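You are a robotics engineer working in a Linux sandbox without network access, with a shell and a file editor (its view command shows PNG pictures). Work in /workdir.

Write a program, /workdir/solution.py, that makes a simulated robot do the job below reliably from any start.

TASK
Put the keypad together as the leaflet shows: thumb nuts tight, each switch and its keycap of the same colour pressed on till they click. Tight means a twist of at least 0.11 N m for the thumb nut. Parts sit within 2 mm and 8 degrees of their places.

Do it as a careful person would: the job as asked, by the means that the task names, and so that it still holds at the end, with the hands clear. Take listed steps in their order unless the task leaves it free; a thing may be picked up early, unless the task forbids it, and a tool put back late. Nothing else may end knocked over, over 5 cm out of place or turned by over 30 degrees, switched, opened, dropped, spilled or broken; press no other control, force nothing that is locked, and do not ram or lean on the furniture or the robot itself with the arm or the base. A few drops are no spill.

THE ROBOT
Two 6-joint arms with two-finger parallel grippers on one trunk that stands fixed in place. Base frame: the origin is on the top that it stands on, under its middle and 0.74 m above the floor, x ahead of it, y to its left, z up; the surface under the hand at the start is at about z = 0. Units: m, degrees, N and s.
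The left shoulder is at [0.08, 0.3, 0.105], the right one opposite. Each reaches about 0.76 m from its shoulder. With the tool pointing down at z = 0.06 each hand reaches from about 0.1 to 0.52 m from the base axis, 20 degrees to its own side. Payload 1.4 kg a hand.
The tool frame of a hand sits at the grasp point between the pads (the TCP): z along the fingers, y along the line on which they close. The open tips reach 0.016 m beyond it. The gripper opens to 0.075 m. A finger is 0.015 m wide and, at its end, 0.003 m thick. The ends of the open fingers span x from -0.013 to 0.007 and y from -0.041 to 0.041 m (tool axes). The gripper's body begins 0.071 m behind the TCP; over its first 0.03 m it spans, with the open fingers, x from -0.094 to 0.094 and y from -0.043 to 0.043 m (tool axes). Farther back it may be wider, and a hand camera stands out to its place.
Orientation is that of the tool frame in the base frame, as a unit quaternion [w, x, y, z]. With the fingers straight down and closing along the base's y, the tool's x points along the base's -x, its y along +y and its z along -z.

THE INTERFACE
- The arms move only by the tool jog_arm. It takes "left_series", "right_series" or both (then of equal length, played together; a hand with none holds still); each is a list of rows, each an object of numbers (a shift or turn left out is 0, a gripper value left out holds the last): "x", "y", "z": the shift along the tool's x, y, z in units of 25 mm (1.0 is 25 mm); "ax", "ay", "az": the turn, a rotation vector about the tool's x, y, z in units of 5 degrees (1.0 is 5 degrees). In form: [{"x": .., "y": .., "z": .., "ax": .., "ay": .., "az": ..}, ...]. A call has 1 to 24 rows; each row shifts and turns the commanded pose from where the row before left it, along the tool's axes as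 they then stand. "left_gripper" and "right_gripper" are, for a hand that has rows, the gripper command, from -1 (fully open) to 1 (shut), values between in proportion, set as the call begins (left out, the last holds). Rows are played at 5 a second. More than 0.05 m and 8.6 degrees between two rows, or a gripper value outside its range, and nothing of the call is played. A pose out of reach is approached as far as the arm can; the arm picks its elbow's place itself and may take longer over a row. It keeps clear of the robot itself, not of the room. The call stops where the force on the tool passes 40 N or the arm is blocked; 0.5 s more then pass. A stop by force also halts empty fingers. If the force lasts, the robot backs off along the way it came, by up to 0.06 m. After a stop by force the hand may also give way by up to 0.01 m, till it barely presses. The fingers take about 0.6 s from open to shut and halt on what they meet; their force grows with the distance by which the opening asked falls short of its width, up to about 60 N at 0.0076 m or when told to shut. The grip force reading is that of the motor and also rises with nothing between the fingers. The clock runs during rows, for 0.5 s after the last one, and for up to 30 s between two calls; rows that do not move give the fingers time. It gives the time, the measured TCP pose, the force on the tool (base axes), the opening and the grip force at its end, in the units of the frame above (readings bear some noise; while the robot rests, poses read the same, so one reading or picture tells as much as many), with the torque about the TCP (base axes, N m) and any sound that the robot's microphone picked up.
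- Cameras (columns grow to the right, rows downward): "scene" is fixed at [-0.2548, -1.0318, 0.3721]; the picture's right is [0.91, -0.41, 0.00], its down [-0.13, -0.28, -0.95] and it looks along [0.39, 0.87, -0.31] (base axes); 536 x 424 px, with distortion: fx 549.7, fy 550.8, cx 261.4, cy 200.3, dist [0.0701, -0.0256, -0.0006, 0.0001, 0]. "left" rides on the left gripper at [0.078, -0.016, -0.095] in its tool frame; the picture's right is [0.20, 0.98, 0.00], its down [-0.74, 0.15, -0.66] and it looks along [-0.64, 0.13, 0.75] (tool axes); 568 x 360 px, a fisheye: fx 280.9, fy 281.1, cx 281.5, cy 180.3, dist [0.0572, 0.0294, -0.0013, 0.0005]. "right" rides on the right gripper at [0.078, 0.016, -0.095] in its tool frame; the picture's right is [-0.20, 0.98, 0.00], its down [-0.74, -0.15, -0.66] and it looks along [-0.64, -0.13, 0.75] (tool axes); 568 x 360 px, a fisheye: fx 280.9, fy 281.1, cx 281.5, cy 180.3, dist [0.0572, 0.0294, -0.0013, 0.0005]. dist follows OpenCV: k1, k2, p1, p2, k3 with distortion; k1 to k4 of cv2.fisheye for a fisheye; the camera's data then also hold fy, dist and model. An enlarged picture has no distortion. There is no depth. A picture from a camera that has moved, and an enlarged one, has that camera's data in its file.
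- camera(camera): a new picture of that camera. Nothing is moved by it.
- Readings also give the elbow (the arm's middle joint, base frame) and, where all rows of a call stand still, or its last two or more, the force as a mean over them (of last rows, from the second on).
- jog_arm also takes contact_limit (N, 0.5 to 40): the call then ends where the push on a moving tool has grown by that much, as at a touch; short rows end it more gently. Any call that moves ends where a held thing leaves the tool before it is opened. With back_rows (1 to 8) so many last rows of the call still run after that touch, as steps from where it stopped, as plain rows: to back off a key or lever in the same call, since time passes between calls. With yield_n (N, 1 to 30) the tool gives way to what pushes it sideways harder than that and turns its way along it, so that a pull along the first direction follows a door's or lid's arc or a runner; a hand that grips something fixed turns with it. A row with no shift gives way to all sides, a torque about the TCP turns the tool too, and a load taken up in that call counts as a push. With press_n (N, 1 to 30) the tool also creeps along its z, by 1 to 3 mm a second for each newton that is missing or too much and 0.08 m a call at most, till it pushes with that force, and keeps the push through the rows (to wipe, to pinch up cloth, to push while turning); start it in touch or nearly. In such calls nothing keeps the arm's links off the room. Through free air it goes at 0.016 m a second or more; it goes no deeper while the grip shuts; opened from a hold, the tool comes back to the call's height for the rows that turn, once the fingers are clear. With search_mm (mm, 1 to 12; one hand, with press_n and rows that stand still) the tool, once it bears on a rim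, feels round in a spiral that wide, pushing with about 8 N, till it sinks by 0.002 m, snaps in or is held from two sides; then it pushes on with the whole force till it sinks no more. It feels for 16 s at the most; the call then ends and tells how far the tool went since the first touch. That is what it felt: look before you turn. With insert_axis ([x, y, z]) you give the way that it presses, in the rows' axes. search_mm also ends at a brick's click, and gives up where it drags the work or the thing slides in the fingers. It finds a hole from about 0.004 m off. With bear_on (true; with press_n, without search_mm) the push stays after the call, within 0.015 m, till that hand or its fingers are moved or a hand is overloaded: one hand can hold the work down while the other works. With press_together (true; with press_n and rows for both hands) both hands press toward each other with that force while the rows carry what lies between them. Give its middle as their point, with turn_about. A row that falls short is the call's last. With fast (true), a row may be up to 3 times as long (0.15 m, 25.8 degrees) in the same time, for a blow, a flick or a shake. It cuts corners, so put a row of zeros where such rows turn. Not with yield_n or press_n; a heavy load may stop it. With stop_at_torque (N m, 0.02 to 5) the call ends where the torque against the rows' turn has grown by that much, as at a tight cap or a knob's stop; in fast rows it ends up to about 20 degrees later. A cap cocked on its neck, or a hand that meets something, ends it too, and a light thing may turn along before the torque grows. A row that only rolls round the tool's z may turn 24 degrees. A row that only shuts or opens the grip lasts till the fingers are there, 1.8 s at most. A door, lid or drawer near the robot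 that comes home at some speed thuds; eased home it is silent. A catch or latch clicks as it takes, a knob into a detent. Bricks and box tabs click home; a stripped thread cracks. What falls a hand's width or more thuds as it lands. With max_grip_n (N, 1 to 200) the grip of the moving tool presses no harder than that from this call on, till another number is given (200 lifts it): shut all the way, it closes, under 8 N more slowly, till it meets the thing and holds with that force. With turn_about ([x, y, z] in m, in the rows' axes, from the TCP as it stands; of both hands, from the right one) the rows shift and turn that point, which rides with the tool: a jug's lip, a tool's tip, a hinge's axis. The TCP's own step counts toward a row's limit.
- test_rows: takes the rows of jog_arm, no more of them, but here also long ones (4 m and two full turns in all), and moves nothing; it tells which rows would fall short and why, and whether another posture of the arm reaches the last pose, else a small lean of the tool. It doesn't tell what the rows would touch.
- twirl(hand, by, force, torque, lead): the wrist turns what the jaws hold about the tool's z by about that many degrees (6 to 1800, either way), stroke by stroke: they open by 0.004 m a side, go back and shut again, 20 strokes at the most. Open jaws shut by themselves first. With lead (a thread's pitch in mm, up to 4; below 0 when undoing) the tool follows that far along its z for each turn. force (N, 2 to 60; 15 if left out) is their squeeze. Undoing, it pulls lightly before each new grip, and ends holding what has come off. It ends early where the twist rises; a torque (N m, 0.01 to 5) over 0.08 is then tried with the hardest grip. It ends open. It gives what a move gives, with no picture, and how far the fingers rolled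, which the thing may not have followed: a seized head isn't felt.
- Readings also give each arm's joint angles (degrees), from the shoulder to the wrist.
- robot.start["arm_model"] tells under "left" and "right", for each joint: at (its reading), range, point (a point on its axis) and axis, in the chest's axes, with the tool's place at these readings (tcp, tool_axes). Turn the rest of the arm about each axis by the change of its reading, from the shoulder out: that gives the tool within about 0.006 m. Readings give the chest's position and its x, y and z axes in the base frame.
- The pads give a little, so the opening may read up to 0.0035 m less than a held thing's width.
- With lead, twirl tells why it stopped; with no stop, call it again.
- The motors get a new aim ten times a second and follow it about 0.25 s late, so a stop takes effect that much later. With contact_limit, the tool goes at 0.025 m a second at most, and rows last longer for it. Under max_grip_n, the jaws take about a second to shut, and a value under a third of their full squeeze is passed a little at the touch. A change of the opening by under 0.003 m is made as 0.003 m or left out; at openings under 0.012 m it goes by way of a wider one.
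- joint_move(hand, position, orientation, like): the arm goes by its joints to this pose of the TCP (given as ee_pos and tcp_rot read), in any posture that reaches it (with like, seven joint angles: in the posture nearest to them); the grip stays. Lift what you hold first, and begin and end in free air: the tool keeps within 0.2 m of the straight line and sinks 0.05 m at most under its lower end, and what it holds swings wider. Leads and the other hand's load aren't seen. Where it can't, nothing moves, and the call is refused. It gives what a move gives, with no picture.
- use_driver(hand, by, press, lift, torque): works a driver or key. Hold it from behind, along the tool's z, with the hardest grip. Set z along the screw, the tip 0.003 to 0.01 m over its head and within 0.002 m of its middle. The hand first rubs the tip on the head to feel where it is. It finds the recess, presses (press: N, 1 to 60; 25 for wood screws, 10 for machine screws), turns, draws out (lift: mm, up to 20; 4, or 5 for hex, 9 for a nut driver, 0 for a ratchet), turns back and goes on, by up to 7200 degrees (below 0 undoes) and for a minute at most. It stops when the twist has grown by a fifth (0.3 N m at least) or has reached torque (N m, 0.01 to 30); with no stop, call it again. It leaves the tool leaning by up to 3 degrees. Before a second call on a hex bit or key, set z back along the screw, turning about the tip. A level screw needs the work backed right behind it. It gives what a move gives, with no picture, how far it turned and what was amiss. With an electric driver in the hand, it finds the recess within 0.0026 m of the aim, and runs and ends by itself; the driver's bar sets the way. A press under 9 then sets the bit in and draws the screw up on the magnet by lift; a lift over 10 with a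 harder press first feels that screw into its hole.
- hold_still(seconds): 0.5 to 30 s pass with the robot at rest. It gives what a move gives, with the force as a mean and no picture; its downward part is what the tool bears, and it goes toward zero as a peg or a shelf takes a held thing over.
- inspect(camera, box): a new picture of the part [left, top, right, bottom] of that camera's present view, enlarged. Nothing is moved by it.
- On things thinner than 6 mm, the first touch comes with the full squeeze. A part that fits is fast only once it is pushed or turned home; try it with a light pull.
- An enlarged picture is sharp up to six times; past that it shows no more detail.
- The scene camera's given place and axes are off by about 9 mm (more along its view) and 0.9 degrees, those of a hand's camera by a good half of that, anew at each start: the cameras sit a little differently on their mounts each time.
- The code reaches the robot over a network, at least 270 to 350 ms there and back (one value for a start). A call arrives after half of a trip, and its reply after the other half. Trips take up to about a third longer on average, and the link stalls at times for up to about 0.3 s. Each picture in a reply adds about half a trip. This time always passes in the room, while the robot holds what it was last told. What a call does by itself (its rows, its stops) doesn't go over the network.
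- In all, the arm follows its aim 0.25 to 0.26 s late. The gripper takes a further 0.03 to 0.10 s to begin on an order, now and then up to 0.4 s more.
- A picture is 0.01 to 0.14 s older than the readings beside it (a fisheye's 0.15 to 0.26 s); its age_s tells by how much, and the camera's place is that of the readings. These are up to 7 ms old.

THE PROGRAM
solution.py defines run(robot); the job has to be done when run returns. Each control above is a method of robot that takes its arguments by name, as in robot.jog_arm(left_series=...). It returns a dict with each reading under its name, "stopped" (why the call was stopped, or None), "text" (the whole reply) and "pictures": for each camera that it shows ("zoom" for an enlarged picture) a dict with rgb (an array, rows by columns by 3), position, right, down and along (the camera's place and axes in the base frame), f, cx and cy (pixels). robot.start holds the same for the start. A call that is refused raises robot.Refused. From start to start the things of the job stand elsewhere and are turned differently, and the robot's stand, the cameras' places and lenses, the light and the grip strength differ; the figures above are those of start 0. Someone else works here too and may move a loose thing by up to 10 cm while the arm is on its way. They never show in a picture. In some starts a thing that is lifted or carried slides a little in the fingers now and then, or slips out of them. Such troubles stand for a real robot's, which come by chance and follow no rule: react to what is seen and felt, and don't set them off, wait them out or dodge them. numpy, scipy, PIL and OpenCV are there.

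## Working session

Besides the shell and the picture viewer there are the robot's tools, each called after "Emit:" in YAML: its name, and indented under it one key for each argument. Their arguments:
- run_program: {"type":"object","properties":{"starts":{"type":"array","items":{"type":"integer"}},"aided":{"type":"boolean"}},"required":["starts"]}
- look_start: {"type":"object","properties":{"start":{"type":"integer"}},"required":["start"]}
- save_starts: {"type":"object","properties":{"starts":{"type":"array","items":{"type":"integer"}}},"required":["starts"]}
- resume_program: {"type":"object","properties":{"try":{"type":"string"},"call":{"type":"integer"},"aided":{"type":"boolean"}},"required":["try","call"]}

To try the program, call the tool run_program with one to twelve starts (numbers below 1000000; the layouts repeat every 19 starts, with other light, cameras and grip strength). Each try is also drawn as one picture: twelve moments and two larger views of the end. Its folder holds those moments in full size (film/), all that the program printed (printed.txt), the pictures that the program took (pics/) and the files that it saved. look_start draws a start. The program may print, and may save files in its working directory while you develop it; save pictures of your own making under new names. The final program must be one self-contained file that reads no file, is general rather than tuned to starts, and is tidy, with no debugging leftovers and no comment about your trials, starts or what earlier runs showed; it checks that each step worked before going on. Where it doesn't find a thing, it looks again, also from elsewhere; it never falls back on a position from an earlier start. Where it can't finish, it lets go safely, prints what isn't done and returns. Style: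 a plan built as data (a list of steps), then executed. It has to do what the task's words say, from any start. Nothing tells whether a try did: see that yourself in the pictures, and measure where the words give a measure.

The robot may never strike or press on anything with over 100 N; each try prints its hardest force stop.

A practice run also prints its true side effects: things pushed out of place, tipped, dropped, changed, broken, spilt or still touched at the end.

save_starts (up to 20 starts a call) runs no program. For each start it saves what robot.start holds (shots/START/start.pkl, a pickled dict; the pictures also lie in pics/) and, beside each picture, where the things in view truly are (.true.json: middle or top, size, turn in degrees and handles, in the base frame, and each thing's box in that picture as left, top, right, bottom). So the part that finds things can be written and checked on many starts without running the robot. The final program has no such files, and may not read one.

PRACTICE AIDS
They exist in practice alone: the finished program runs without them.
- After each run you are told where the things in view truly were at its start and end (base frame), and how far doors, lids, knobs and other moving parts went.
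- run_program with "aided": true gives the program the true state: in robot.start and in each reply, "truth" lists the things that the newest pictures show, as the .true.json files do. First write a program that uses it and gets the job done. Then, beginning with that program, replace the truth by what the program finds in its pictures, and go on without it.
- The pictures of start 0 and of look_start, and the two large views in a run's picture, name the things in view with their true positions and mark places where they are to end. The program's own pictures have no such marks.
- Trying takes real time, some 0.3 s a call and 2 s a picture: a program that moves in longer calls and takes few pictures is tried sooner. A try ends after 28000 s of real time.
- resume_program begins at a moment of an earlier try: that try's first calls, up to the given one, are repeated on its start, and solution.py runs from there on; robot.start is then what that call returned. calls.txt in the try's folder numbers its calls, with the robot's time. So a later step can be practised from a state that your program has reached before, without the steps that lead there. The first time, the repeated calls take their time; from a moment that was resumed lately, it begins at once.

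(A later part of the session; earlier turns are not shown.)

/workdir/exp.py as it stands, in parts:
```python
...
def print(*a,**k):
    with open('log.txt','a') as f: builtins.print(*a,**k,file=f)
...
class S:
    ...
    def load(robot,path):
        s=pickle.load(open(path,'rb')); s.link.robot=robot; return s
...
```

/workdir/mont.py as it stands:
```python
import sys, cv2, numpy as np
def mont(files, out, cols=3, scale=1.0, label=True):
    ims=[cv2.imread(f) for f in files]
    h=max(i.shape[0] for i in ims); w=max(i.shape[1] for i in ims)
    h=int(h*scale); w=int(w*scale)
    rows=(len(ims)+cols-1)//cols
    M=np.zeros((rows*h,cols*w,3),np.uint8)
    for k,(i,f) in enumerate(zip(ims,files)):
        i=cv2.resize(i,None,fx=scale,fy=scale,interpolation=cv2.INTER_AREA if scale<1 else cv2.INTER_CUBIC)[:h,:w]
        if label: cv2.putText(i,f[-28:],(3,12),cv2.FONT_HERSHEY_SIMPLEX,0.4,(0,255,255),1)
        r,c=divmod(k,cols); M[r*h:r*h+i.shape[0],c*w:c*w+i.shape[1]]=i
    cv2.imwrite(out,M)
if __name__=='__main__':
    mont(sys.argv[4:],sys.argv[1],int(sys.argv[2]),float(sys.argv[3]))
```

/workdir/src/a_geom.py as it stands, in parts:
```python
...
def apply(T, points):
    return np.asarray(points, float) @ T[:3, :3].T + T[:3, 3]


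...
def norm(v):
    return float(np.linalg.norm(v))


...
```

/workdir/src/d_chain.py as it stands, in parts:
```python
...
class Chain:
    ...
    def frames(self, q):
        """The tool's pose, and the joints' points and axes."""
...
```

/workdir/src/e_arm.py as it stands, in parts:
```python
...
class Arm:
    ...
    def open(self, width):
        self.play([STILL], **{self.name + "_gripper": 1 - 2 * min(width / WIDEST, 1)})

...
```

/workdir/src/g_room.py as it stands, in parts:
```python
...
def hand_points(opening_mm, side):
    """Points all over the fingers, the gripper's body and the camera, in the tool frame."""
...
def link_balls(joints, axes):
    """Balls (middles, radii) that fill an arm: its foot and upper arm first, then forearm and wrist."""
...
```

```bash
cd /workdir; cat src/j_hands.py src/k_job.py
```

```text
# ---------------------------------------------------------------- what the hands do

STATIONS = [(azimuth, radius, height, roll) for azimuth in range(-75, 121, 15) for roll in (-90, 0, 90)
            for radius, height in ((0.27, 0.15), (0.33, 0.11))]
AIMS = ((0, 0), (0.7, 0), (-0.7, 0), (0, 0.7), (0, -0.7))
LAG = 4.0
TWIST = 0.2
PITCH = 0.8


class Hands:
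    """The things that the arms can do. Each raises Trouble where it finds that it didn't work."""

    def __init__(self, link, things):
        self.link, self.things, self.case = link, things, things[0]
        self.arms = [Arm(link, name) for name in ("left", "right")]
        self.room, self.awake = Room(self.arms), False
        self.planner, self.lookout = Planner(self.room, things), Lookout(self.room, things)

    # ---- getting about

    def go(self, arm, goal, space=None):
        """Go to a posture by a safe route."""
        load = load_points(arm.part.shape, arm.grip) if arm.part else None
        for route in itertools.islice((space or self.planner.space()).routes(arm, goal, arm.opening, load), 8):
            poses = arm.path(route)
            if not any(arm.shortfalls(poses)):
                arm.trace(poses)
                return
        raise Trouble(f"the {arm.name} arm finds no safe way")

    def park(self, arm):
        if np.abs(arm.q - arm.parking).max() > 8:
            self.go(arm, arm.parking)

    def travel(self, arm, T):
        """Bring the tool to a pose in free air, with the other arm out of the way."""
        self.park(next(other for other in self.arms if other is not arm))
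        goal = arm.joints(T, 0)
        if goal is None:
            raise Trouble(f"a pose is out of the {arm.name} arm's reach")
        if np.any(np.greater(gap(arm.pose, T), (0.02, 10))):
            self.go(arm, goal)
        if gap(arm.pose, T)[0] > 0.05:
            raise Trouble(f"the {arm.name} arm didn't arrive")
        arm.move(T, rest=1)

    # ---- looking about

    def wake(self):
        """Draw the arms in, find how their cameras sit, and look over the whole table."""
        self.room.views = self.room.views or [HandView(arm.lens, arm) for arm in self.arms]
        self.room.chart(self.things)
        for arm in self.arms:
            for azimuth in (0, -25, -50):
                if not arm.mount_known:
                    self.travel(arm, arm.station(azimuth, 0.24, 0.14))
                    arm.parking = arm.q if azimuth == 0 else arm.parking
                    arm.find_mount()
            if not arm.mount_known:
                raise Trouble(f"the {arm.name} camera doesn't make out its fingers")
        self.search(self.things, whole=True)
        self.planner.margin = 0.009
        space = self.planner.space()
        for arm in self.arms:
            places = [arm.station(azimuth, 0.23, 0.14) for azimuth in (25, 10, 0, -15)]
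            arm.parking = arm.joints(min(places, key=lambda T: round(space.cost(arm, [T], 0.04) / 2, 0)))
        self.awake = True

    def search(self, things, whole=False):
        """Look from place after place, first near where they were, till these things are found."""
        points = GROUND[::5, ::5]
        reach = np.min([np.linalg.norm(points - arm.chain.foot, axis=-1) for arm in self.arms], 0)
        worth = 1.0 * ((reach > 0.07) & (reach < 0.62) & (points[..., 0] > -0.04))
        for thing in things:
            if thing.sighting and not thing.found:
                worth *= 1 + 40 * np.exp(-0.5 * (np.linalg.norm(points - thing.middle, axis=-1) / 0.07) ** 2)
        stations = [(arm, T, arm.overlooks(T, points)) for arm in self.arms
                    for T in (arm.station(*station) for station in STATIONS)]
        self.lookout.no_parts.clear()
        for _ in range(36):
            missing = [thing for thing in things if not thing.found]
            if not missing and not whole:
                break
            space, weight = self.planner.space(), worth * np.where(self.room.tall[::5, ::5] < 0.15, 1, 0.15)
            gains = [(weight * shown).sum() / (1 + norm(T[:3, 3] - arm.pose[:3, 3])) for arm, T, shown in stations]
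            safe = (k for k in np.argsort(gains)[::-1] if space.cost(stations[k][0], [stations[k][1]], 0.02) < 8)
            best = next(safe, None)
            if best is None or (not missing and gains[best] < 110):
                break
            arm, T, shown = stations.pop(best)
            with contextlib.suppress(Trouble):
                if not arm.part and arm.opening > 0.016:
                    arm.open(0.013)
                self.travel(arm, T)
                self.lookout.scan(arm)
                worth *= 1 - 0.9 * shown
        self.room.chart(self.things, afresh=True)

    def find(self, things):
        """Those of the things whose places are known, looking for them if none is."""
        if not any(thing.found for thing in things):
            self.search(things[:1])
        if not any(thing.found for thing in things):
            raise Trouble(f"the {things[0]} isn't to be found")
        return [thing for thing in things if thing.found]

    # ---- picking up and putting down

    def approach(self, arm, thing, grasp):
        """Stand off from a thing and look at it; tell whether it lies as expected."""
        expected = grasp.on(resting(thing))
        self.planner.failed.append((arm, expected))
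        self.travel(arm, expected @ shift(z=-STAND_OFF))
        arm.open(HANDLING[thing.kind].opening)
        thing.found = self.lookout.confirm(arm, thing)
        as_expected = thing.found and np.all(np.less(gap(expected, grasp.on(resting(thing))), (0.012, 12)))
        if thing.found and not as_expected:
            self.planner.failed.pop()
        return as_expected

    def pick(self, arm, thing, grasp):
        """Take a thing that the hand stands off from, and lift it."""
        handling = HANDLING[thing.kind]
        for back in (0.02, 0.007):
            expected = grasp.on(resting(thing))
            arm.settle(expected @ shift(z=-back), 1.5 * MM, 2)
            thing.found = self.lookout.confirm(arm, thing, 0.008, learn=False)
            if not thing.found or np.any(np.greater(gap(expected, grasp.on(resting(thing))), (0.008, 15))):
                raise Trouble(f"the {thing} isn't where it was")
        T = grasp.on(resting(thing))
        thing.untouched = False
        arm.settle(T)
        grip = inv(arm.pose) @ thing.T
        arm.shut(handling.squeeze)
        if not -6 < arm.opening / MM - handling.width < 4:
            raise Trouble(f"the fingers didn't close on the {thing}")
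        arm.part, arm.grip = thing, shift(y=-apply(grip, thing.shape.middle)[1]) @ grip
        arm.rise(0.015 if thing is self.case else 0.028)
        self.lookout.check_grip(arm)
        self.planner.failed.pop()

    def lower(self, arm, P):
        """Let the held part down toward a pose till something bears it. Gives how far the tool then lags (mm)."""
        tool = P @ inv(arm.grip)
        sent = arm.pose[2, 3]
        while tool[2, 3] - 0.01 < arm.pose[2, 3] < sent + LAG * MM:
            sent -= 2 * MM
            arm.move(raised(blend(arm.pose, at_height(tool, arm.pose[2, 3]), 0.3), -2 * MM))
        return (arm.pose[2, 3] - sent) / MM

    def let_go(self, arm, lag=0.0):
        """Stop pushing, open and draw back."""
        if lag > 1:
            arm.move(raised(arm.pose, (lag - 1) * MM))
        if arm.part:
            arm.part.left_by(arm)
        arm.part = None
        arm.open(arm.opening + 0.012)
        arm.rise(0.03)

    def put_down(self, arm, P):
        T = P @ inv(arm.grip)
        self.travel(arm, raised(T, 0.02))
        arm.settle(raised(T, 0.006), 2 * MM, 2)
        self.let_go(arm, self.lower(arm, P))

    # ---- working on the keypad

    def miss(self, arm, site):
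        """The held part's pose seen from its site, and how far it is to the side and over it (mm)."""
        self.lookout.sight(arm, afresh=False)
        Q = inv(self.case.T @ site) @ arm.pose @ arm.grip
        ends = np.outer((-1, 1), X) * 0.8 * arm.part.shape.corners[:, 0].max() * (arm.part.kind != "nut")
        return Q, np.linalg.norm((apply(Q, ends) - ends)[:, :2], axis=1).max() / MM, Q[2, 3] / MM

    def seat(self, arm, site):
        """Bring the held part onto its site. Gives the tool's lag there, or None if the case or the grip changed."""
        part, handling, before = arm.part, HANDLING[arm.part.kind], self.case.T @ site @ inv(arm.grip)
        aside = shift(y=0.04 * np.sign(apply(inv(self.case.T), arm.chain.foot)[1]) * (part.kind == "plate"))
        self.travel(arm, raised(self.case.T @ aside @ site, (handling.rim + 15) * MM) @ inv(arm.grip))
        self.lookout.sight(arm)
        if np.any(np.greater(gap(before, self.case.T @ site @ inv(arm.grip)), (0.02, 8))):
            return None
        for height in (15, 7)[part.kind != "plate":]:
            arm.move(self.case.T @ site @ shift(z=(handling.rim + height) * MM) @ inv(arm.grip), rest=1)
        for aim in AIMS:
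            sideways = inv(site) @ inv(self.case.T) @ arm.pose
            lag = self.feed(arm, site @ pose(p=sideways[:3, :2] @ aim * (MM, MM, 0)))
            if lag is not None:
                return lag
        raise Trouble(f"the {part} doesn't go onto its seat")

    def feed(self, arm, site):
        """Steer the held part down by sight, easing off whenever it bears on the rim askew.

        Gives the tool's lag (mm) once the part is in, or None with the part lifted off again.
        """
        handling, sent = HANDLING[arm.part.kind], np.inf
        for look in range(22):
            Q, aside, over = self.miss(arm, site)
            free, caught = over > handling.rim + 1.2, over < handling.rim - 1.5
            sent = over if free or not look else min(sent, over)
            lag, true = over - sent, caught or aside < handling.play + 0.02 * look
            if over < handling.rest + 1.6 and (lag > 2.5 or over < handling.rest - 1.5):
                return lag
            if lag > 6.5:
                break
            if true:
                down = np.clip(over - handling.rim - 0.5, 2.5, 4) + 1.5 * caught
            else:
                down = np.clip(over - handling.rim - 0.8 * aside, 0, 4) + min(2 - lag, 0)
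            sent -= down
            beyond = 0 if true else -0.4 * MM * unit(Q[:3, 3] * (1, 1, 0))
            step = pose(blend(Q, np.eye(4), 0.8 if free else 0.3)[:3, :3], beyond + (over - down) * MM * Z)
            arm.move(self.case.T @ site @ step @ inv(arm.grip), rest=1)
        arm.move(raised(arm.pose, (lag + 6) * MM), rest=1)
        threaded = arm.part.kind == "nut" and self.miss(arm, site)[2] < min(over + 0.8, handling.rim)
        if threaded:
            arm.move(raised(arm.pose, -6 * MM))
        return 0.0 if threaded else None

    def press_home(self, arm, part):
        """Push a part down till it clicks or a firm push is spent, then ease off."""
        snaps, calls = self.link.snaps, 0
        try:
            while self.link.snaps == snaps and calls < 3:
                calls += 1
                arm.press(30, 10)
                if arm.force[2] > 27:
                    break
            if self.link.snaps == snaps and arm.force[2] < 32:
                arm.move(raised(arm.pose, -5 * MM), step=0.002, rest=2, may_stop=True)
        finally:
            part.fast = part.fast or self.link.snaps > snaps
            for _ in range(calls + 1):
                if arm.force[2] > 9:
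                    arm.press(2, 12)

    def tap(self, part):
        """Push a key down with the tips of the shut fingers."""
        rise = part.shape.corners[:, 2].max() - HANDLING[part.kind].tip * MM
        options = list(itertools.product(self.arms, grasps(part.kind)))
        _, arm, grasp = self.planner.best_grasp(self.planner.space(), raised(part.T, rise), options,
                                                lambda arm, grasp: abs(grasp.lean) / 4 + softness(arm, part.T))
        if arm is None:
            raise Trouble(f"the {part} is out of reach")
        arm.shut(30)
        for height in (0.015, 0.006):
            self.travel(arm, raised(part.T, rise + height) @ grasp.T)
            self.lookout.sight(arm, afresh=height > 0.01)
        arm.settle(raised(part.T, rise + 0.002) @ grasp.T, tries=2)
        self.press_home(arm, part)
        arm.rise(0.02)
        arm.open(HANDLING[part.kind].opening)
        return arm

    def screw_down(self, arm, nut, in_hand):
        """Turn a nut on its stud stroke by stroke, till it takes a twist well over the one asked."""
        handling, idle = HANDLING["nut"], [0.05]
        _, first, last = self.planner.arc(self.planner.seating_space(), arm, nut.T)

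        def hold(degrees):
            return nut.T @ Grasp("nut", degrees).T

        def turned():
            return first - 90 + wrap(heading(-(inv(nut.T) @ arm.pose)[:3, 0]) - first + 90)

        def sweep(start, end, **options):
            turns = np.linspace(start, end, int(abs(end - start) / 8.1) + 2)
            return arm.trace([arm.aim(hold(degrees)) for degrees in turns], **options)

        if not in_hand:
            self.travel(arm, raised(hold(first), 0.025))
            arm.open(handling.opening)
        for stroke in range(int(3600 / (first - last))):
            if stroke or not in_hand:
                if stroke % 3 == in_hand:
                    arm.play([STILL])
                    self.lookout.sight(arm, nut, afresh=not stroke)
                arm.settle(hold(first), tries=3)
            arm.shut(200)
            if not 0.012 < arm.opening < 0.021:
                raise Trouble("the fingers didn't close on the nut")
            start = turned()
            stiff = sweep(start, last, may_stop=True, stop_at_torque=0.1) or arm.twist > np.median(idle) + 0.08
            idle += [arm.twist] * (not stiff)
            for degrees in turned() - np.arange(0, 42, 3) if stiff else ():
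                if arm.twist < np.median(idle) + TWIST and degrees > last - 12:
                    sweep(degrees, degrees - 3)
            tight = arm.twist >= np.median(idle) + TWIST
            height = nut.site[2, 3] / MM - PITCH * (start - turned()) / 360
            nut.site = at_height(nut.site, max(height, handling.seat) * MM)
            arm.open(handling.opening)
            if tight:
                return
            sweep(turned(), first)
        raise Trouble("the nut doesn't get tight")


# ---------------------------------------------------------------- the job

@dataclass(frozen=True)
class Step:
    """What is done to which part, and where along the case (mm)."""
    action: str
    kind: str
    colour: str = None
    x: float = 0.0

    def __str__(self):
        return " ".join(filter(None, (self.action, "the", self.colour, self.kind)))


PLAN = [Step("stand", "case"),
        Step("lay", "board"),
        Step("lay", "plate"),
        *(Step("tighten", "nut", "brass", x) for x in STUDS),
        *(Step("click", "switch", colour, x) for colour, x in zip(COLOURS, HOLES)),
        *(Step("click", "keycap", colour, x) for colour, x in zip(COLOURS, HOLES))]
TRIES = 8


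class Job:
    """Carries out steps. An action goes on from whatever state a trouble has left."""

    def __init__(self, robot, plan):
        self.plan, self.things = plan, [Thing(step.kind, step.colour) for step in plan]
        self.case, self.link = self.things[0], Link(robot)
        self.hands = Hands(self.link, self.things)
        self.planner, self.lookout = self.hands.planner, self.hands.lookout
        self.placed = {}

    def do(self, step):
        """Try a step till it has worked; tell whether it has."""
        for _ in range(TRIES):
            try:
                getattr(self, step.action)(step)
                return True
            except Trouble as trouble:
                print(f"{step}: {trouble}")
                self.recover()
        return False

    def recover(self):
        """Take stock of what the hands hold, and get them clear."""
        for arm in self.hands.arms:
            with contextlib.suppress(Trouble):
                arm.play([STILL] * 2)
                if arm.part and arm.opening < 0.003:
                    arm.part.left_by(arm)
                    arm.part.found, arm.part = False, None
                if not arm.part and arm.pose[2, 3] < 0.06:
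                    self.hands.let_go(arm)
                elif arm.pose[2, 3] < 0.06:
                    arm.rise(0.02)
                if arm.part and (arm.part is self.case or not arm.grip_score):
                    self.put_aside(arm)

    def put_aside(self, arm):
        step = self.plan[self.things.index(arm.part)]
        P = self.planner.on_floor(self.case) if arm.part is self.case else self.planner.put_down_pose(arm, step)
        self.hands.put_down(arm, P)

    def stand(self, step):
        """Find everything, and see to it that the case stands where all of it can be worked on."""
        if not self.hands.awake:
            self.hands.wake()
        self.hands.find([self.case])
        move = self.planner.case_move(self.plan[1:])
        if move:
            arm, grasp, goal = move
            if not self.hands.approach(arm, self.case, grasp):
                raise Trouble("the case isn't where it was")
            self.hands.pick(arm, self.case, grasp)
            self.hands.put_down(arm, goal)
            self.lookout.sight(arm)

    def fetch(self, step):
        """The arm that holds the step's part, after picking it up if need be."""
        for _ in range(6):
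            for arm in self.hands.arms:
                if arm.part:
                    return arm
            loose = [thing for thing in self.things if (thing.kind, thing.colour) == (step.kind, step.colour)
                     and thing.site is None]
            thing, arm, grasp = self.planner.choose(step, self.hands.find(loose))
            if thing is None:
                for thing in loose:
                    thing.found = False
                raise Trouble("there is no way to take it")
            if self.hands.approach(arm, thing, grasp):
                self.hands.pick(arm, thing, grasp)
        raise Trouble("it isn't where it was")

    def bring(self, step):
        """Get the step's part onto its seat, by way of other places if need be. Gives the tool's lag there."""
        relays = 0
        for _ in range(6):
            self.hands.find([self.case])
            arm = self.fetch(step)
            cost, site = self.planner.ending(self.planner.seating_space(), arm, step, arm.grip, self.case.T)
            if site is None or (cost > DETOUR and relays < 2 and cost > DETOUR + self.planner.least(step, self.case.T)):
                relays += 1
                self.hands.put_down(arm, self.planner.put_down_pose(arm, step))
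                continue
            lag = self.hands.seat(arm, site)
            if lag is not None:
                part, arm.part = arm.part, None
                part.case, part.site = self.case, raised(site, HANDLING[step.kind].rest * MM)
                self.placed[step] = arm, part
                return lag
        raise Trouble("it can't be brought to its seat")

    def check(self, step, aside, tilt):
        """See that the step's part lies on its seat, and give its height over it (mm). Else it is loose again."""
        arm, part = self.placed[step]
        T, view = self.lookout.locate_on_case(arm, part)
        if T is not None:
            off = (T[:3, 3] - site_of(step)[:3, 3]) / MM
            if norm(off[:2]) < aside and gap(T, part.site)[1] < tilt:
                return off[2]
        part.seen(view, part.T if T is None else self.case.T @ T, moved=True)
        part.site, part.found, part.fast, part.stops = None, T is not None, False, 0
        del self.placed[step]
        raise Trouble("it doesn't lie on its seat")

    def lay(self, step):
        if step not in self.placed:
            lag = self.bring(step)
            self.hands.let_go(self.placed[step][0], lag)
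        self.check(step, 1.3, 2.0)

    def tighten(self, step):
        in_hand = step not in self.placed
        if in_hand:
            self.bring(step)
        else:
            self.check(step, 2.0, 8.0)
        arm, nut = self.placed[step]
        while nut.stops < 2:
            self.hands.screw_down(arm, nut, in_hand)
            in_hand, nut.stops = False, nut.stops + 1
            self.hands.let_go(arm)
            height = self.check(step, 2.0, 8.0)
            nut.site = at_height(nut.site, site_of(step)[2, 3] + (height > 1.8) * height * MM)
            if height <= 1.8:
                return
        raise Trouble("it is tight but not down")

    def click(self, step):
        if step not in self.placed:
            self.bring(step)
            arm, part = self.placed[step]
            arm.shut(200)
            self.hands.press_home(arm, part)
            self.hands.let_go(arm)
        part = self.placed[step][1]
        self.check(step, 2.0, 8.0)
        if not part.fast:
            self.placed[step] = self.hands.tap(part), part
            self.check(step, 2.0, 8.0)
        if not part.fast:
            raise Trouble("it hasn't clicked")
        part.site = at_height(part.site, site_of(step)[2, 3])

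    def withdraw(self):
        """Put down whatever is held and take the hands away."""
        for arm in self.hands.arms:
            with contextlib.suppress(Trouble):
                if arm.part:
                    self.put_aside(arm)
        for arm in self.hands.arms:
            with contextlib.suppress(Trouble):
                self.hands.park(arm)


def run(robot):
    job = Job(robot, PLAN)
    undone = list(itertools.dropwhile(job.do, PLAN))
    job.withdraw()
    print("Not done: " + ", ".join(map(str, undone)) if undone else "The keypad is put together.")
```

```bash
cd /workdir; cat tracing.py; cat lg.sh sm.sh ed.py k1.py p1.py; nproc; free -g
```

```text
"""dev: tracing hooks around lib"""
import lib,builtins,time,os,pickle,traceback
from lib import *
from lib import _f
T0=time.time()
def log(*a,**k):
    with open('log.txt','a') as f: builtins.print(*a,**k,file=f)
lib.print=lambda *a: (log('PRINT',*a),builtins.print(*a))
class D: n=0; depth=0; truth={}; k=0; job=None; pics=True
_call=Link.call
def call(s,control,**k):
    r=_call(s,control,**k); D.n+=1
    for t in r.get('truth') or []:
        D.truth[t['name']]=t
    extra=[l for l in r['text'].split('\n') if not l.startswith(('t:','left_','right_','chest','left joints','right joints','truth')) and 'its own' not in l and 'stops so far' not in l]
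    if control=='test_rows': extra=[l for l in extra if 'fall short' in l]
    if control=='camera': extra=[]
    if extra or r['stopped']: log('  '*D.depth+'[%d %s]'%(D.n,control),r['stopped'],[e[:160] for e in extra])
    s.readings.pop('pictures',None); s.readings.pop('truth',None)
    return r
Link.call=call
Link.__getstate__=lambda s:{k:v for k,v in s.__dict__.items() if k!='robot'}
def brief(x):
    if isinstance(x,Arm): return x.name[0].upper()
    if isinstance(x,np.ndarray) and x.shape==(4,4): return '<%.0f %.0f %.0f h%.0f t%.0f>'%(*(x[:3,3]*1e3),heading(x[:3,0]),min(angle(x[:3,2],Z),angle(x[:3,2],-Z)))
    if isinstance(x,Grasp): return 'g(%d,%d,%d)'%(x.yaw,x.lean,x.offset)
    if isinstance(x,(float,np.floating)): return '%.3g'%x
    if isinstance(x,(list,tuple)): return '['+' '.join(map(brief,x[:4]))+']'
    if isinstance(x,(View,Space)): return '.'
    if isinstance(x,Fit): return '%.2f'%x.score
    return str(x)[:60]
def hook(cls,name,after=None,quiet=False):
    f=cls.__dict__[name]; static=isinstance(f,staticmethod); f=f.__func__ if static else f
    def g(*a,**k):
        t=time.process_time(); head='%s(%s)'%(name,' '.join(map(brief,a[0 if static or cls is Arm else 1:])))
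        if not quiet: log('  '*D.depth+'%d %s'%(D.n,head))
        D.depth+=1
        try: r=f(*a,**k)
        except Trouble as e: log('  '*D.depth+'!!',name,e); raise
        finally: D.depth-=1
        t=time.process_time()-t
        if quiet: log('  '*D.depth+'%d %s'%(D.n,head),'->',brief(r),after(r,*a) if after else '','cpu %.1f'%t if t>1.5 else '')
        elif after: log('  '*D.depth+'  =',after(r,*a))
        return r
    setattr(cls,name,staticmethod(g) if static else g)
def save(view,items,tag):
    os.makedirs('dbg',exist_ok=True); im=None
    for sh,T,hid in items: im=draw(view,sh,T,hid,im)
    if im is None: im=np.uint8(255*(view.rgb[:,:,::-1]/255.)**0.7)
    cv2.imwrite(f'dbg/{D.n:04d}_{tag}.jpg',im,[1,90])
_refit=lib.refit
def refit(view,thing,T,hiders=(),shape=None,*more):
    f=_refit(view,thing,T,hiders,shape,*more); tag=str(thing).replace(' ','_')
    save(view,[(shape or thing.shape,f.T,view.hiders+list(hiders))],tag)
    log('  '*D.depth+'%d refit %s %.2f n%.0f d'%(D.n,thing,f.score,f.seen),six(inv(T)@f.T).round(1))
    if f.score<0.8: dump(view,(thing.kind,thing.colour,T,list(hiders),shape),tag)
    return f
def dump(view,data,tag):
    v=View({'f':1,'cx':0,'cy':0},None); v.__dict__.update({k:x for k,x in view.__dict__.items() if k not in('arm','smoothed','colours','cues','ground')})
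    pickle.dump((v,data),open(f'dbg/{D.n:04d}_{tag}.pkl','wb'))
lib.refit=refit
_rec=lib.recognise
def recognise(view,hue,near,kinds=SMALL,hiders=()):
    k,f=_rec(view,hue,near,kinds,hiders)
    if len(kinds)>1:
        save(view,[(SHAPES[k],f.T,view.hiders)] if k else [],'rec'); log('  '*D.depth+'%d rec hue %.0f'%(D.n,hue),(near*1e3).round(),k,'%.2f'%f.score,brief(f.T),'tilt %.0f'%angle(f.T[:3,2],Z))
    return k,f
lib.recognise=recognise
def fr(a): r=a.link.readings; return 'F%s w%.1f'%(r[a.name+'_ft_force'],a.opening/MM)
hook(Arm,'find_mount',lambda r,a:(a.mount_known,six(a.stated_mount@inv(a.mount))),True)
hook(Arm,'shut',lambda r,a,*_:fr(a),True); hook(Arm,'press',lambda r,a,*_:(fr(a),'z %.1f'%(a.pose[2,3]/MM)),True)
hook(Arm,'open',lambda r,a,*_:fr(a)+' tw %.2f'%a.twist,True)
hook(Arm,'settle',lambda r,a,T,*_:six(inv(T)@a.pose).round(1),True)
for n in('choose','put_down_pose','case_move'): hook(Planner,n,None,True)
hook(Lookout,'note',lambda r,s,t,*_:brief(t.T),True)
hook(Lookout,'check_grip',lambda r,s,a,*_:(six(inv(a.grip)).round(1),round(a.grip_score,2)),True)
hook(Lookout,'sight',lambda r,s,a,*_:(save(r,[(s.model(s.case),s.case.T,r.hiders)]+([(a.part.shape,r.tool@a.grip,r.hiders[:1])] if a.part else []),'sight'),'%.2f'%s.case.score)[1],True)
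hook(Lookout,'locate_on_case',lambda r,s,a,p:None if r[0] is None else six(inv(p.site)@r[0]).round(1),True)
hook(Lookout,'scan',lambda r,s,a:(save(s.room.views[-1],[],'scan'),[str(t) for t in s.things if not t.found].__len__(),a.errors[3:6].round(1))[1:])
for n in('travel','park'): hook(Hands,n,None,True) if n=='travel' else None
for n in('search','approach','pick','put_down','seat','tap','screw_down'): hook(Hands,n)
hook(Hands,'feed',lambda r,s,a,*_:(r,fr(a)))
hook(Hands,'lower',lambda r,s,a,g,*_:fr(a),True)
_miss=Hands.miss
def ms(s,a,site):
    r=_miss(s,a,site); log('  '*D.depth+'%d miss'%D.n,six(r[0]).round(1),'%.2f'%r[1],fr(a)); return r
Hands.miss=ms
_trace=Arm.trace
def tr(s,poses,rest=0,**o):
    r=_trace(s,poses,rest,**o)
    if 'stop_at_torque' in o or (s.opening<0.02 and s.opening>0.014 and not s.part and len(poses)==2 and s.pose[2,3]<0.06): log('  '*D.depth+'twist %.2f'%s.twist,fr(s))
    return r
Arm.trace=tr
def chart_picture(job,name):
    r=job.hands.room; sp=job.planner.space(); im=np.zeros(CELLS+(3,),np.uint8)
    im[r.bare]=(60,120,60); im[r.floor>0]=(130,170,190); im[sp.low>0.009]=(255,255,255); im[r.tall>0]=(0,0,160); im[r.tall>0.06]=(0,100,200); im[r.tall>5]=(80,40,40)
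    cv2.imwrite(name,im[::-1,::-1])
_do=Job.do
def do(s,step):
    k=s.plan.index(step); D.job=s
    if k:
        for v in s.hands.room.views: v.smoothed={}
        if k in(1,2,3,4,5,8,11,14): pickle.dump((s,D.n),open(f'step{k}.pkl','wb'))
    log('=== STEP',k,step,'call',D.n,'t %.0f real %.0f'%(s.link.readings['t'],time.time()-T0))
    r=_do(s,step)
    if k==0: chart_picture(s,'chart.png'); log([(str(t),brief(t.T)) if t.found else (str(t),None) for t in s.things])
    return r
Job.do=do
def run(robot,last=99,resume=None):
    try:
        if resume:
            job,D.n=pickle.load(open(resume,'rb')); job.link.robot=robot; first=int(resume.split('step')[-1][:-4])
        else: job,first=Job(robot,PLAN),0
        undone=list(itertools.dropwhile(job.do,job.plan[first:last])); job.withdraw(); log('UNDONE',len(undone),'call',D.n,'real %.0f'%(time.time()-T0)); builtins.print('undone',len(undone))
    except Exception: log(traceback.format_exc()); builtins.print(traceback.format_exc()[-300:])
#!/bin/bash
# lg.sh RUN STEP [N]: the log of one step
sed -n "/=== STEP $2 /,/=== STEP $(($2+1)) /p" runs/$1/log.txt | grep -v ' note(\|check_grip(. \.)\|^ \{4,\}[0-9]* sight(' | cut -c1-${4:-135} | head -${3:-80}
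#!/bin/bash
# sm.sh RUNPREFIX: troubles per start
for d in $(ls -d runs/$1_start* | sort -t t -k3 -n); do echo "## $d: $(grep UNDONE $d/log.txt) taps $(grep -c ' tap(' $d/log.txt) relays $(grep -c ' put_down(' $d/log.txt) $(grep -c Traceback $d/log.txt | sed 's/^0$//;s/^[1-9].*/CRASH/')"; grep PRINT $d/log.txt | cut -c7-150 | uniq -c | head -${2:-8}; done
def sub(f,a,b,n=1):
    f='/workdir/'+(f if '.' in f else 'src/'+f+'.py'); s=open(f).read(); assert a in s,(f,a); assert n!=1 or s.count(a)==1,('many',a); open(f,'w').write(s.replace(a,b))
def between(f,a,b,new):
    f='/workdir/'+(f if '.' in f else 'src/'+f+'.py'); s=open(f).read(); i=s.index(a); j=s.index(b,i) if b else len(s); open(f,'w').write(s[:i]+new+s[j:])
from tracing import *
import lib
fs=sys.argv[1:]; ims=[]; ms=[]
for f in fs:
    v,(kind,col,T,hid,sh)=pickle.load(open(f,'rb')); v.cues={}; v.smoothed={}; v.colours=None
    th=Thing(kind,col); fit=lib_refit(v,th,T,hid,sh) if 0 else __import__('tracing')._refit(v,th,T,hid,sh)
    print(f[-28:],'%.2f'%fit.score,six(inv(T)@fit.T).round(1),'raw %.2f'%fit_shape([v],th.shape,fit.T,(0.4,),v.hiders+hid).score,'hue %.0f'%hue_of(v,kind,fit.T))
    im=draw(v,th.shape,fit.T,v.hiders+hid); m=np.uint8(np.dstack([v.cues['tint']*255]*3)) if 'tint' in v.cues else im*0
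    u=v.project(apply(T,th.shape.middle)); h=int(0.022*v.scale(T[:3,3])) if kind in SMALL else 284
    ims.append(cv2.resize(crop(im,u,h),(300,300))); ms.append(cv2.resize(crop(m,u,h),(300,300)))
grid(ims+ms,len(ims),'v/a.png')
from tracing import *
for run,nm in(('038_start9','red switch'),('038_start2','red switch')):
    job,n=pickle.load(open(f'runs/{run}/step5.pkl','rb')); pl=job.planner; th=[t for t in job.things if str(t)==nm][0]; print(run,brief(th.T))
    sp=pl.space([th],rough=True); P=pl.on_floor(th); arm=pl.arms[0]; print(arm.chain.low,arm.chain.high,arm.errors[:6].round(1))
    for yaw in range(0,360,90):
        for lean in range(-42,45,6):
            g=Grasp('switch',yaw,lean); T=g.on(P); q=arm.chain.solve(T,-15)
            if q is None: continue
            q2=arm.joints(T,-15); q3=arm.joints(T@shift(z=-STAND_OFF),-15)
            if q2 is None or arm.chain.slack(q2)<-3: continue
            r=sp.risk(arm,q2,0.028)
            if r<75: print(yaw,lean,q2.round(),'slack %.0f risk %.0f'%(arm.chain.slack(q2),r),None if q3 is None else '%.0f %.0f'%(arm.chain.slack(q3),sp.risk(arm,q3,0.028)))
2
               total        used        free      shared  buff/cache   available
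Mem:               3           0           3           0           0           3
Swap:              0           0           0
```

```bash
cd /workdir; cat > b1.py <<'E'
from tracing import *
import glob
for s in range(12):
    fs=sorted(glob.glob(f'runs/038_start{s}/step*.pkl'),key=lambda f:int(f.split('step')[-1][:-4]))
    if not fs: continue
    job,n=pickle.load(open(fs[-1],'rb'))
    for arm in job.hands.arms:
        B=arm.barred
        if not B: continue
        rows=[]
        for q,b in B.items():
            if b:
                q=np.array(q); T,j,a=arm.chain.frames(q); m,r=link_balls(j,a); hand=apply(T,hand_points(28,arm.side)); limbs=(m[3:,None]+r[3:,None,None]*AROUND).reshape(-1,3)
                rows.append((norm((T[:3,3]-arm.chain.foot)[:2])*1e3,norm(T[:2,3])*1e3,(cdist(hand,m[:5])-r[:5]).min()*1e3,(cdist(np.vstack([hand,limbs]),POLE[0])-POLE[1]).min()*1e3))
        print(s,arm.name,len(B),'barred',len(rows),np.percentile(rows,[0,50,100],axis=0).round().tolist() if rows else '')
E
python b1.py; grep -h "fall short" runs/038_start*/log.txt | sed 's/.*fall short//' | sed 's/[0-9]\+/N/g; s/\(N, \)\+/N /g' | cut -c1-150 | sort | uniq -c | sort -rn | head -12
```

```text
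0 left 2 barred 0 
0 right 18 barred 2 [[208.0, 101.0, 72.0, 24.0], [209.0, 101.0, 74.0, 25.0], [210.0, 101.0, 77.0, 26.0]]
1 left 451 barred 9 [[206.0, 108.0, 95.0, 18.0], [323.0, 133.0, 178.0, 29.0], [406.0, 303.0, 231.0, 160.0]]
1 right 494 barred 34 [[179.0, 119.0, 69.0, 23.0], [259.0, 176.0, 142.0, 56.0], [469.0, 215.0, 253.0, 105.0]]
2 left 1 barred 0 
3 left 490 barred 4 [[232.0, 117.0, 117.0, 7.0], [270.0, 127.0, 153.0, 11.0], [284.0, 130.0, 170.0, 19.0]]
3 right 47 barred 10 [[431.0, 195.0, 200.0, 35.0], [438.0, 199.0, 231.0, 62.0], [444.0, 203.0, 234.0, 92.0]]
4 left 30 barred 0 
5 left 65 barred 2 [[274.0, 130.0, 109.0, 9.0], [293.0, 133.0, 155.0, 34.0], [311.0, 137.0, 201.0, 59.0]]
5 right 24 barred 0 
6 left 2 barred 0 
6 right 1 barred 0 
7 left 8 barred 0 
7 right 8 barred 0 
8 left 23 barred 1 [[418.0, 190.0, 183.0, 53.0], [418.0, 190.0, 183.0, 53.0], [418.0, 190.0, 183.0, 53.0]]
8 right 70 barred 8 [[303.0, 129.0, 106.0, 12.0], [308.0, 166.0, 151.0, 83.0], [332.0, 171.0, 216.0, 92.0]]
9 left 1 barred 0 
9 right 11 barred 0 
      9 : row N (row N: the arm would meet the other arm; short by N.N m and N.N degrees; no clear posture reaches the last pose from her']
      8 : row N (row N: the arm would meet the robot's body; short by N.N m and N.N degrees; another posture of the arm reaches the last "]
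      7 : row N N (row N: the arm would meet the other arm; short by N.N m and N.N degrees; no clear posture reaches the la']
      7 : row N N (row N: the arm would meet the other arm; short by N.N m and N.N degrees; no clear posture reaches th']
      7 : row N (row N: the arm would meet the robot's body; short by N.N m and N.N degrees; no clear posture reaches the last pose from h"]
      6 : row N N (row N: the arm would meet the other arm; short by N.N m and N.N degrees; no clear posture reaches the']
      6 : row N N (row N: the arm would meet the other arm; short by N.N m and N.N degrees; no clear posture reaches the last pose ']
      6 : row N N (row N: the arm would meet the other arm; short by N.N m and N.N degrees; another posture of t']
      5 : row N N (row N: the arm would meet the other arm; short by N.N m and N.N degrees; no clear posture reaches the last pose from']
      5 : row N N (row N: the arm would meet the other arm; short by N.N m and N.N degrees; no clear posture re']
      4 : row N N (row N: the arm would meet the other arm; short by N.N m and N.N degrees; no clear posture reaches the last po']
      3 : row N N (row N: the arm would meet the robot's body; short by N.N m and N.N degrees; another posture of the arm r"]
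```

```bash
cd /workdir; ./lg.sh 038_start1 4 75 150 | grep -v test_rows
```

```text
=== STEP 4 tighten the brass nut call 1058 t 793 real 806
1105 choose(tighten the brass nut [brass nut]) -> [brass nut L g(180,0,0)]  
1105 approach(L brass nut g(180,0,0))
  1110 travel(L <238 186 68 h159 t0>) -> None  
  1111 open(L 0.03) -> None F[-0.5, -0.2, 0.1] w29.9 tw -0.02 
  1112 refit brass nut 0.82 n246 d [-0.1  2.7 -4.6  0.8  0.4 -0. ]
1112 pick(L brass nut g(180,0,0))
  1113 settle(L <237 184 38 h159 t0> 0.0015 2) -> None [-0.7  0.1 -0.5 -0.1 -0.1 -0. ] 
  1114 refit brass nut 0.95 n246 d [-1.2  0.4 -1.4 -0.3 -0.2  0. ]
  1115 settle(L <238 183 24 h159 t0> 0.0015 2) -> None [ 0.3 -0.3 -0.3 -0.1 -0.1 -0. ] 
  1116 refit brass nut 0.90 n246 d [ 0.2 -0.2  0.4 -0.2 -0.   0. ]
  1117 settle(L <238 183 18 h159 t0>) -> None [ 0.2 -0.3 -0.  -0.1 -0.1 -0. ] 
  1118 shut(L 45) -> None F[0.5, -0.2, 0.9] w16.2 
  1119 settle(L <238 183 45 h159 t0> 0.0056 3) -> None [ 0.6 -0.2  1.7 -0.1  0.1 -0. ] 
    1120 refit brass nut 0.94 n163 d [-0.6 -0.3  1.1 -0.   0.6 -0. ]
  1120 check_grip(L) -> None (array([ -0.5,   0.4,  19. , 179.6,   0. ,   0.4]), np.float64(0.74)) 
1127 seat(L <86 0 22 h17 t0>)
  1130 travel(L <165 -76 62 h-164 t1>) -> None  
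    1131 refit case 0.79 n662 d [-0.4 -0.8 -0.5  0.2 -0.1 -0.7]
  1131 sight(L) -> . 0.79 
  1132 feed(L <86 0 22 h17 t0>)
    1133 miss [ 0.2 -0.2 14.2 -0.5  0.   0.3] 0.30 F[0.2, 0.6, 0.1] w16.2
    1135 miss [ 0.1 -0.5  8.6 -0.4  0.  -0. ] 0.47 F[-0.8, 1.7, -1.3] w16.2
    1137 miss [-0.   0.7  9.5 -0.2 -0.  -0. ] 0.70 F[-0.4, 2.0, -1.2] w16.2
    1139 miss [ 0.2 -0.2  6.1 -0.1  0.   0. ] 0.27 F[0.8, -3.3, 0.5] w16.2
    1141 miss [ 0.1 -0.2  6.1 -0.2  0.   0. ] 0.27 F[0.5, -0.7, 1.5] w16.2
    1143 miss [ 0.1 -0.2  6.1 -0.1  0.1  0. ] 0.22 F[1.6, -2.4, 2.4] w16.2
    1145 miss [ 0.2 -0.2  6.2  0.1 -0.   0. ] 0.28 F[1.1, -2.6, 5.8] w16.2
    1147 miss [ 0.1 -2.1  9.9 -0.5  0.  -0. ] 2.09 F[-0.1, -0.2, -0.9] w16.2
    = (None, 'F[-0.1, -0.2, -0.9] w16.2')
  1147 feed(L <87 0 22 h17 t0>)
    1148 miss [-0.6 -2.   9.9 -0.4 -0.  -0. ] 2.13 F[-0.1, -0.2, -0.9] w16.2
    1150 miss [-0.5  1.7 12.9  0.3 -0.1  0. ] 1.81 F[-0.9, -1.6, 0.1] w16.2
    1152 miss [-0.4  0.2  7.8 -0.   0.  -0. ] 0.40 F[-0.3, -0.2, -0.7] w16.2
    1154 miss [-0.3  0.3  6.   0.1  0.  -0. ] 0.41 F[0.2, -0.6, -0.3] w16.2
    1156 miss [-0.2  0.4  5.9  0.5  0.1  0. ] 0.45 F[0.3, -1.0, 2.2] w16.2
    = (np.float64(4.648794328157722), 'F[0.3, -1.0, 2.2] w16.2')
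1156 screw_down(L brass nut True)
  1180 shut(L 200) -> None F[0.6, -1.4, 2.5] w16.2 
  twist 0.01 F[0.6, -2.7, 1.6] w16.2
  1182 open(L 0.03) -> None F[0.7, -1.2, 1.1] w30.2 tw 0.01 
  1185 sight(L brass nut) -> . 0.93 
  1187 settle(L <167 -73 45 h-164 t1>) -> None [-0.5 -0.3 -0.   0.2  0.  -0. ] 
  1188 shut(L 200) -> None F[-0.2, -0.6, 0.0] w0.0 
  !! screw_down the fingers didn't close on the nut
PRINT tighten the brass nut: the fingers didn't close on the nut
1190 open(L 0.012) -> None F[-1.5, 0.9, 0.0] w11.9 tw 0.00 
1191 settle(L <168 -75 77 h-164 t1> 0.006 3) -> None [-0.3  1.2  2.8 -0.4 -0.1 -0. ] 
    1193 refit case 0.89 n799 d [-1.5 -0.9 -1.  -0.8  0.6 -0. ]
  1193 sight(L brass nut) -> . 0.89 
  1193 refit brass nut 0.34 n53 d [-64.1 121.3 -61.  -52.2  42.6   0. ]
1193 locate_on_case(L brass nut) -> [None .] None 
PRINT tighten the brass nut: it doesn't lie on its seat
1195 search([brass nut])
  1198 travel(L <225 14 110 h120 t0>) -> None  
  1198 scan(L)
    1200 refit case 1.01 n928 d [ 1.   0.2  0.8  1.3 -0.5  0.1]
    1201 rec hue 43 [128.  -8.   9.] nut 1.01 <134 -5 8 h130 t90> tilt 90
    = (0, array([-0.1, -2.3,  1.1]))
1210 choose(tighten the brass nut [brass nut]) -> [brass nut R g(150,54,0)]  
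1210 approach(R brass nut g(150,54,0))
  1215 travel(R <120 -47 53 h-160 t45>) -> None  
  1216 open(R 0.03) -> None F[0.4, -0.2, -0.3] w29.6 tw -0.01 
  1217 refit brass nut 0.78 n246 d [-0.2  0.1  2.  -0.3 -1.2 -0. ]
1217 pick(R brass nut g(150,54,0))
  1219 settle(R <124 -31 36 h-158 t46> 0.0015 2) -> None [-1.6  0.6  0.2 -0.3 -0.2  0.2] 
  1220 refit brass nut 0.71 n244 d [-0.8 -0.  -0.4 -0.1  0.4 -0. ]
```

```bash
cd /workdir; ls runs/038_start1/dbg | awk -F_ '$1>=1128 && $1<=1194' | tr '\n' ' '; python mont.py v/a.png 3 0.75 runs/038_start1/dbg/{1131_sight,1145_sight,1156_sight,1185_sight,1193_sight}.jpg; ./lg.sh 038_start1 4 110 200 | grep -v test_rows | sed -n 66,100p
```

```text
1131_case.jpg 1131_case.pkl 1131_sight.jpg 1133_sight.jpg 1135_sight.jpg 1137_sight.jpg 1139_sight.jpg 1141_sight.jpg 1143_sight.jpg 1145_sight.jpg 1147_sight.jpg 1148_sight.jpg 1150_sight.jpg 1152_sight.jpg 1154_sight.jpg 1156_sight.jpg 1185_sight.jpg 1193_brass_nut.jpg 1193_brass_nut.pkl 1193_case.jpg 1193_sight.jpg   1219 settle(R <124 -31 36 h-158 t46> 0.0015 2) -> None [-1.6  0.6  0.2 -0.3 -0.2  0.2] 
  1220 refit brass nut 0.71 n244 d [-0.8 -0.  -0.4 -0.1  0.4 -0. ]
  1222 settle(R <127 -22 27 h-159 t46> 0.0015 2) -> None [ 0.5 -0.2  0.1  0.   0.1 -0.1] 
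  1223 refit brass nut 0.81 n246 d [ 1.4  0.2 -0.4 -0.1 -1.   0. ]
  1226 settle(R <128 -16 21 h-158 t46>) -> None [-0.5  0.8 -1.8 -0.2  0.2 -0. ] 
    [1227 jog_arm] stopped in row 1 (right hand): the force on the tool passed its limit at 51 N (the readings are from after the stop); the commanded pose is now the measured one ['stopped in row 1 (
    !! shut the right arm was stopped in row 1 (right hand): the force on the tool passed its limit at 51 N (the readings are from after the stop); the commanded pose is now the measured one
  !! pick the right arm was stopped in row 1 (right hand): the force on the tool passed its limit at 51 N (the readings are from after the stop); the commanded pose is now the measured one
PRINT tighten the brass nut: the right arm was stopped in row 1 (right hand): the force on the tool passed its limit at 51 N (the readings are from after the stop); the commanded pose is now the measu
1230 open(R 0.0335) -> None F[1.0, -2.3, 1.8] w33.6 tw -0.01 
1232 settle(R <128 -12 55 h-158 t46> 0.006 3) -> None [-0.8  0.4 -0.3  0.2 -0.1 -0.1] 
1242 choose(tighten the brass nut [brass nut]) -> [brass nut R g(180,66,0)]  
1242 approach(R brass nut g(180,66,0))
  1245 travel(R <112 -24 59 h-138 t24>) -> None  
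  1246 open(R 0.03) -> None F[0.7, -0.8, 0.4] w29.6 tw 0.00 
  1247 refit brass nut 0.85 n246 d [ 0.8 -0.9  0.6 -0.8 -2.  -0. ]
1247 pick(R brass nut g(180,66,0))
  1249 settle(R <119 -17 37 h-136 t24> 0.0015 2) -> None [ 0.1 -1.3  0.6  0.1  0.2 -0.1] 
  1250 refit brass nut 0.74 n246 d [-0.6  0.1 -0.2  0.3  0.2  0. ]
  1251 settle(R <124 -14 25 h-136 t24> 0.0015 2) -> None [-0.9  0.6 -0.3  0.  -0.1 -0.3] 
  1252 refit brass nut 0.68 n248 d [-0.1 -0.4  0.2 -0.  -0.2  0. ]
  !! pick the brass nut isn't where it was
PRINT tighten the brass nut: the brass nut isn't where it was
1255 open(R 0.0416) -> None F[-0.6, 0.1, 0.2] w41.5 tw 0.01 
1256 settle(R <124 -13 56 h-136 t24> 0.006 3) -> None [ 1.5 -0.3  2.3  0.2  0.2 -0. ] 
1256 search([brass nut])
  1258 open(R 0.013) -> None F[0.6, 1.3, 0.1] w13.3 tw -0.05 
  1261 travel(R <195 -66 150 h-120 t0>) -> None  
  1261 scan(R)
    1263 rec hue 40 [126.  -9.   9.] nut 0.90 <131 -6 10 h134 t90> tilt 90
    = (0, array([ 2.1, -1. , -0.2]))
```

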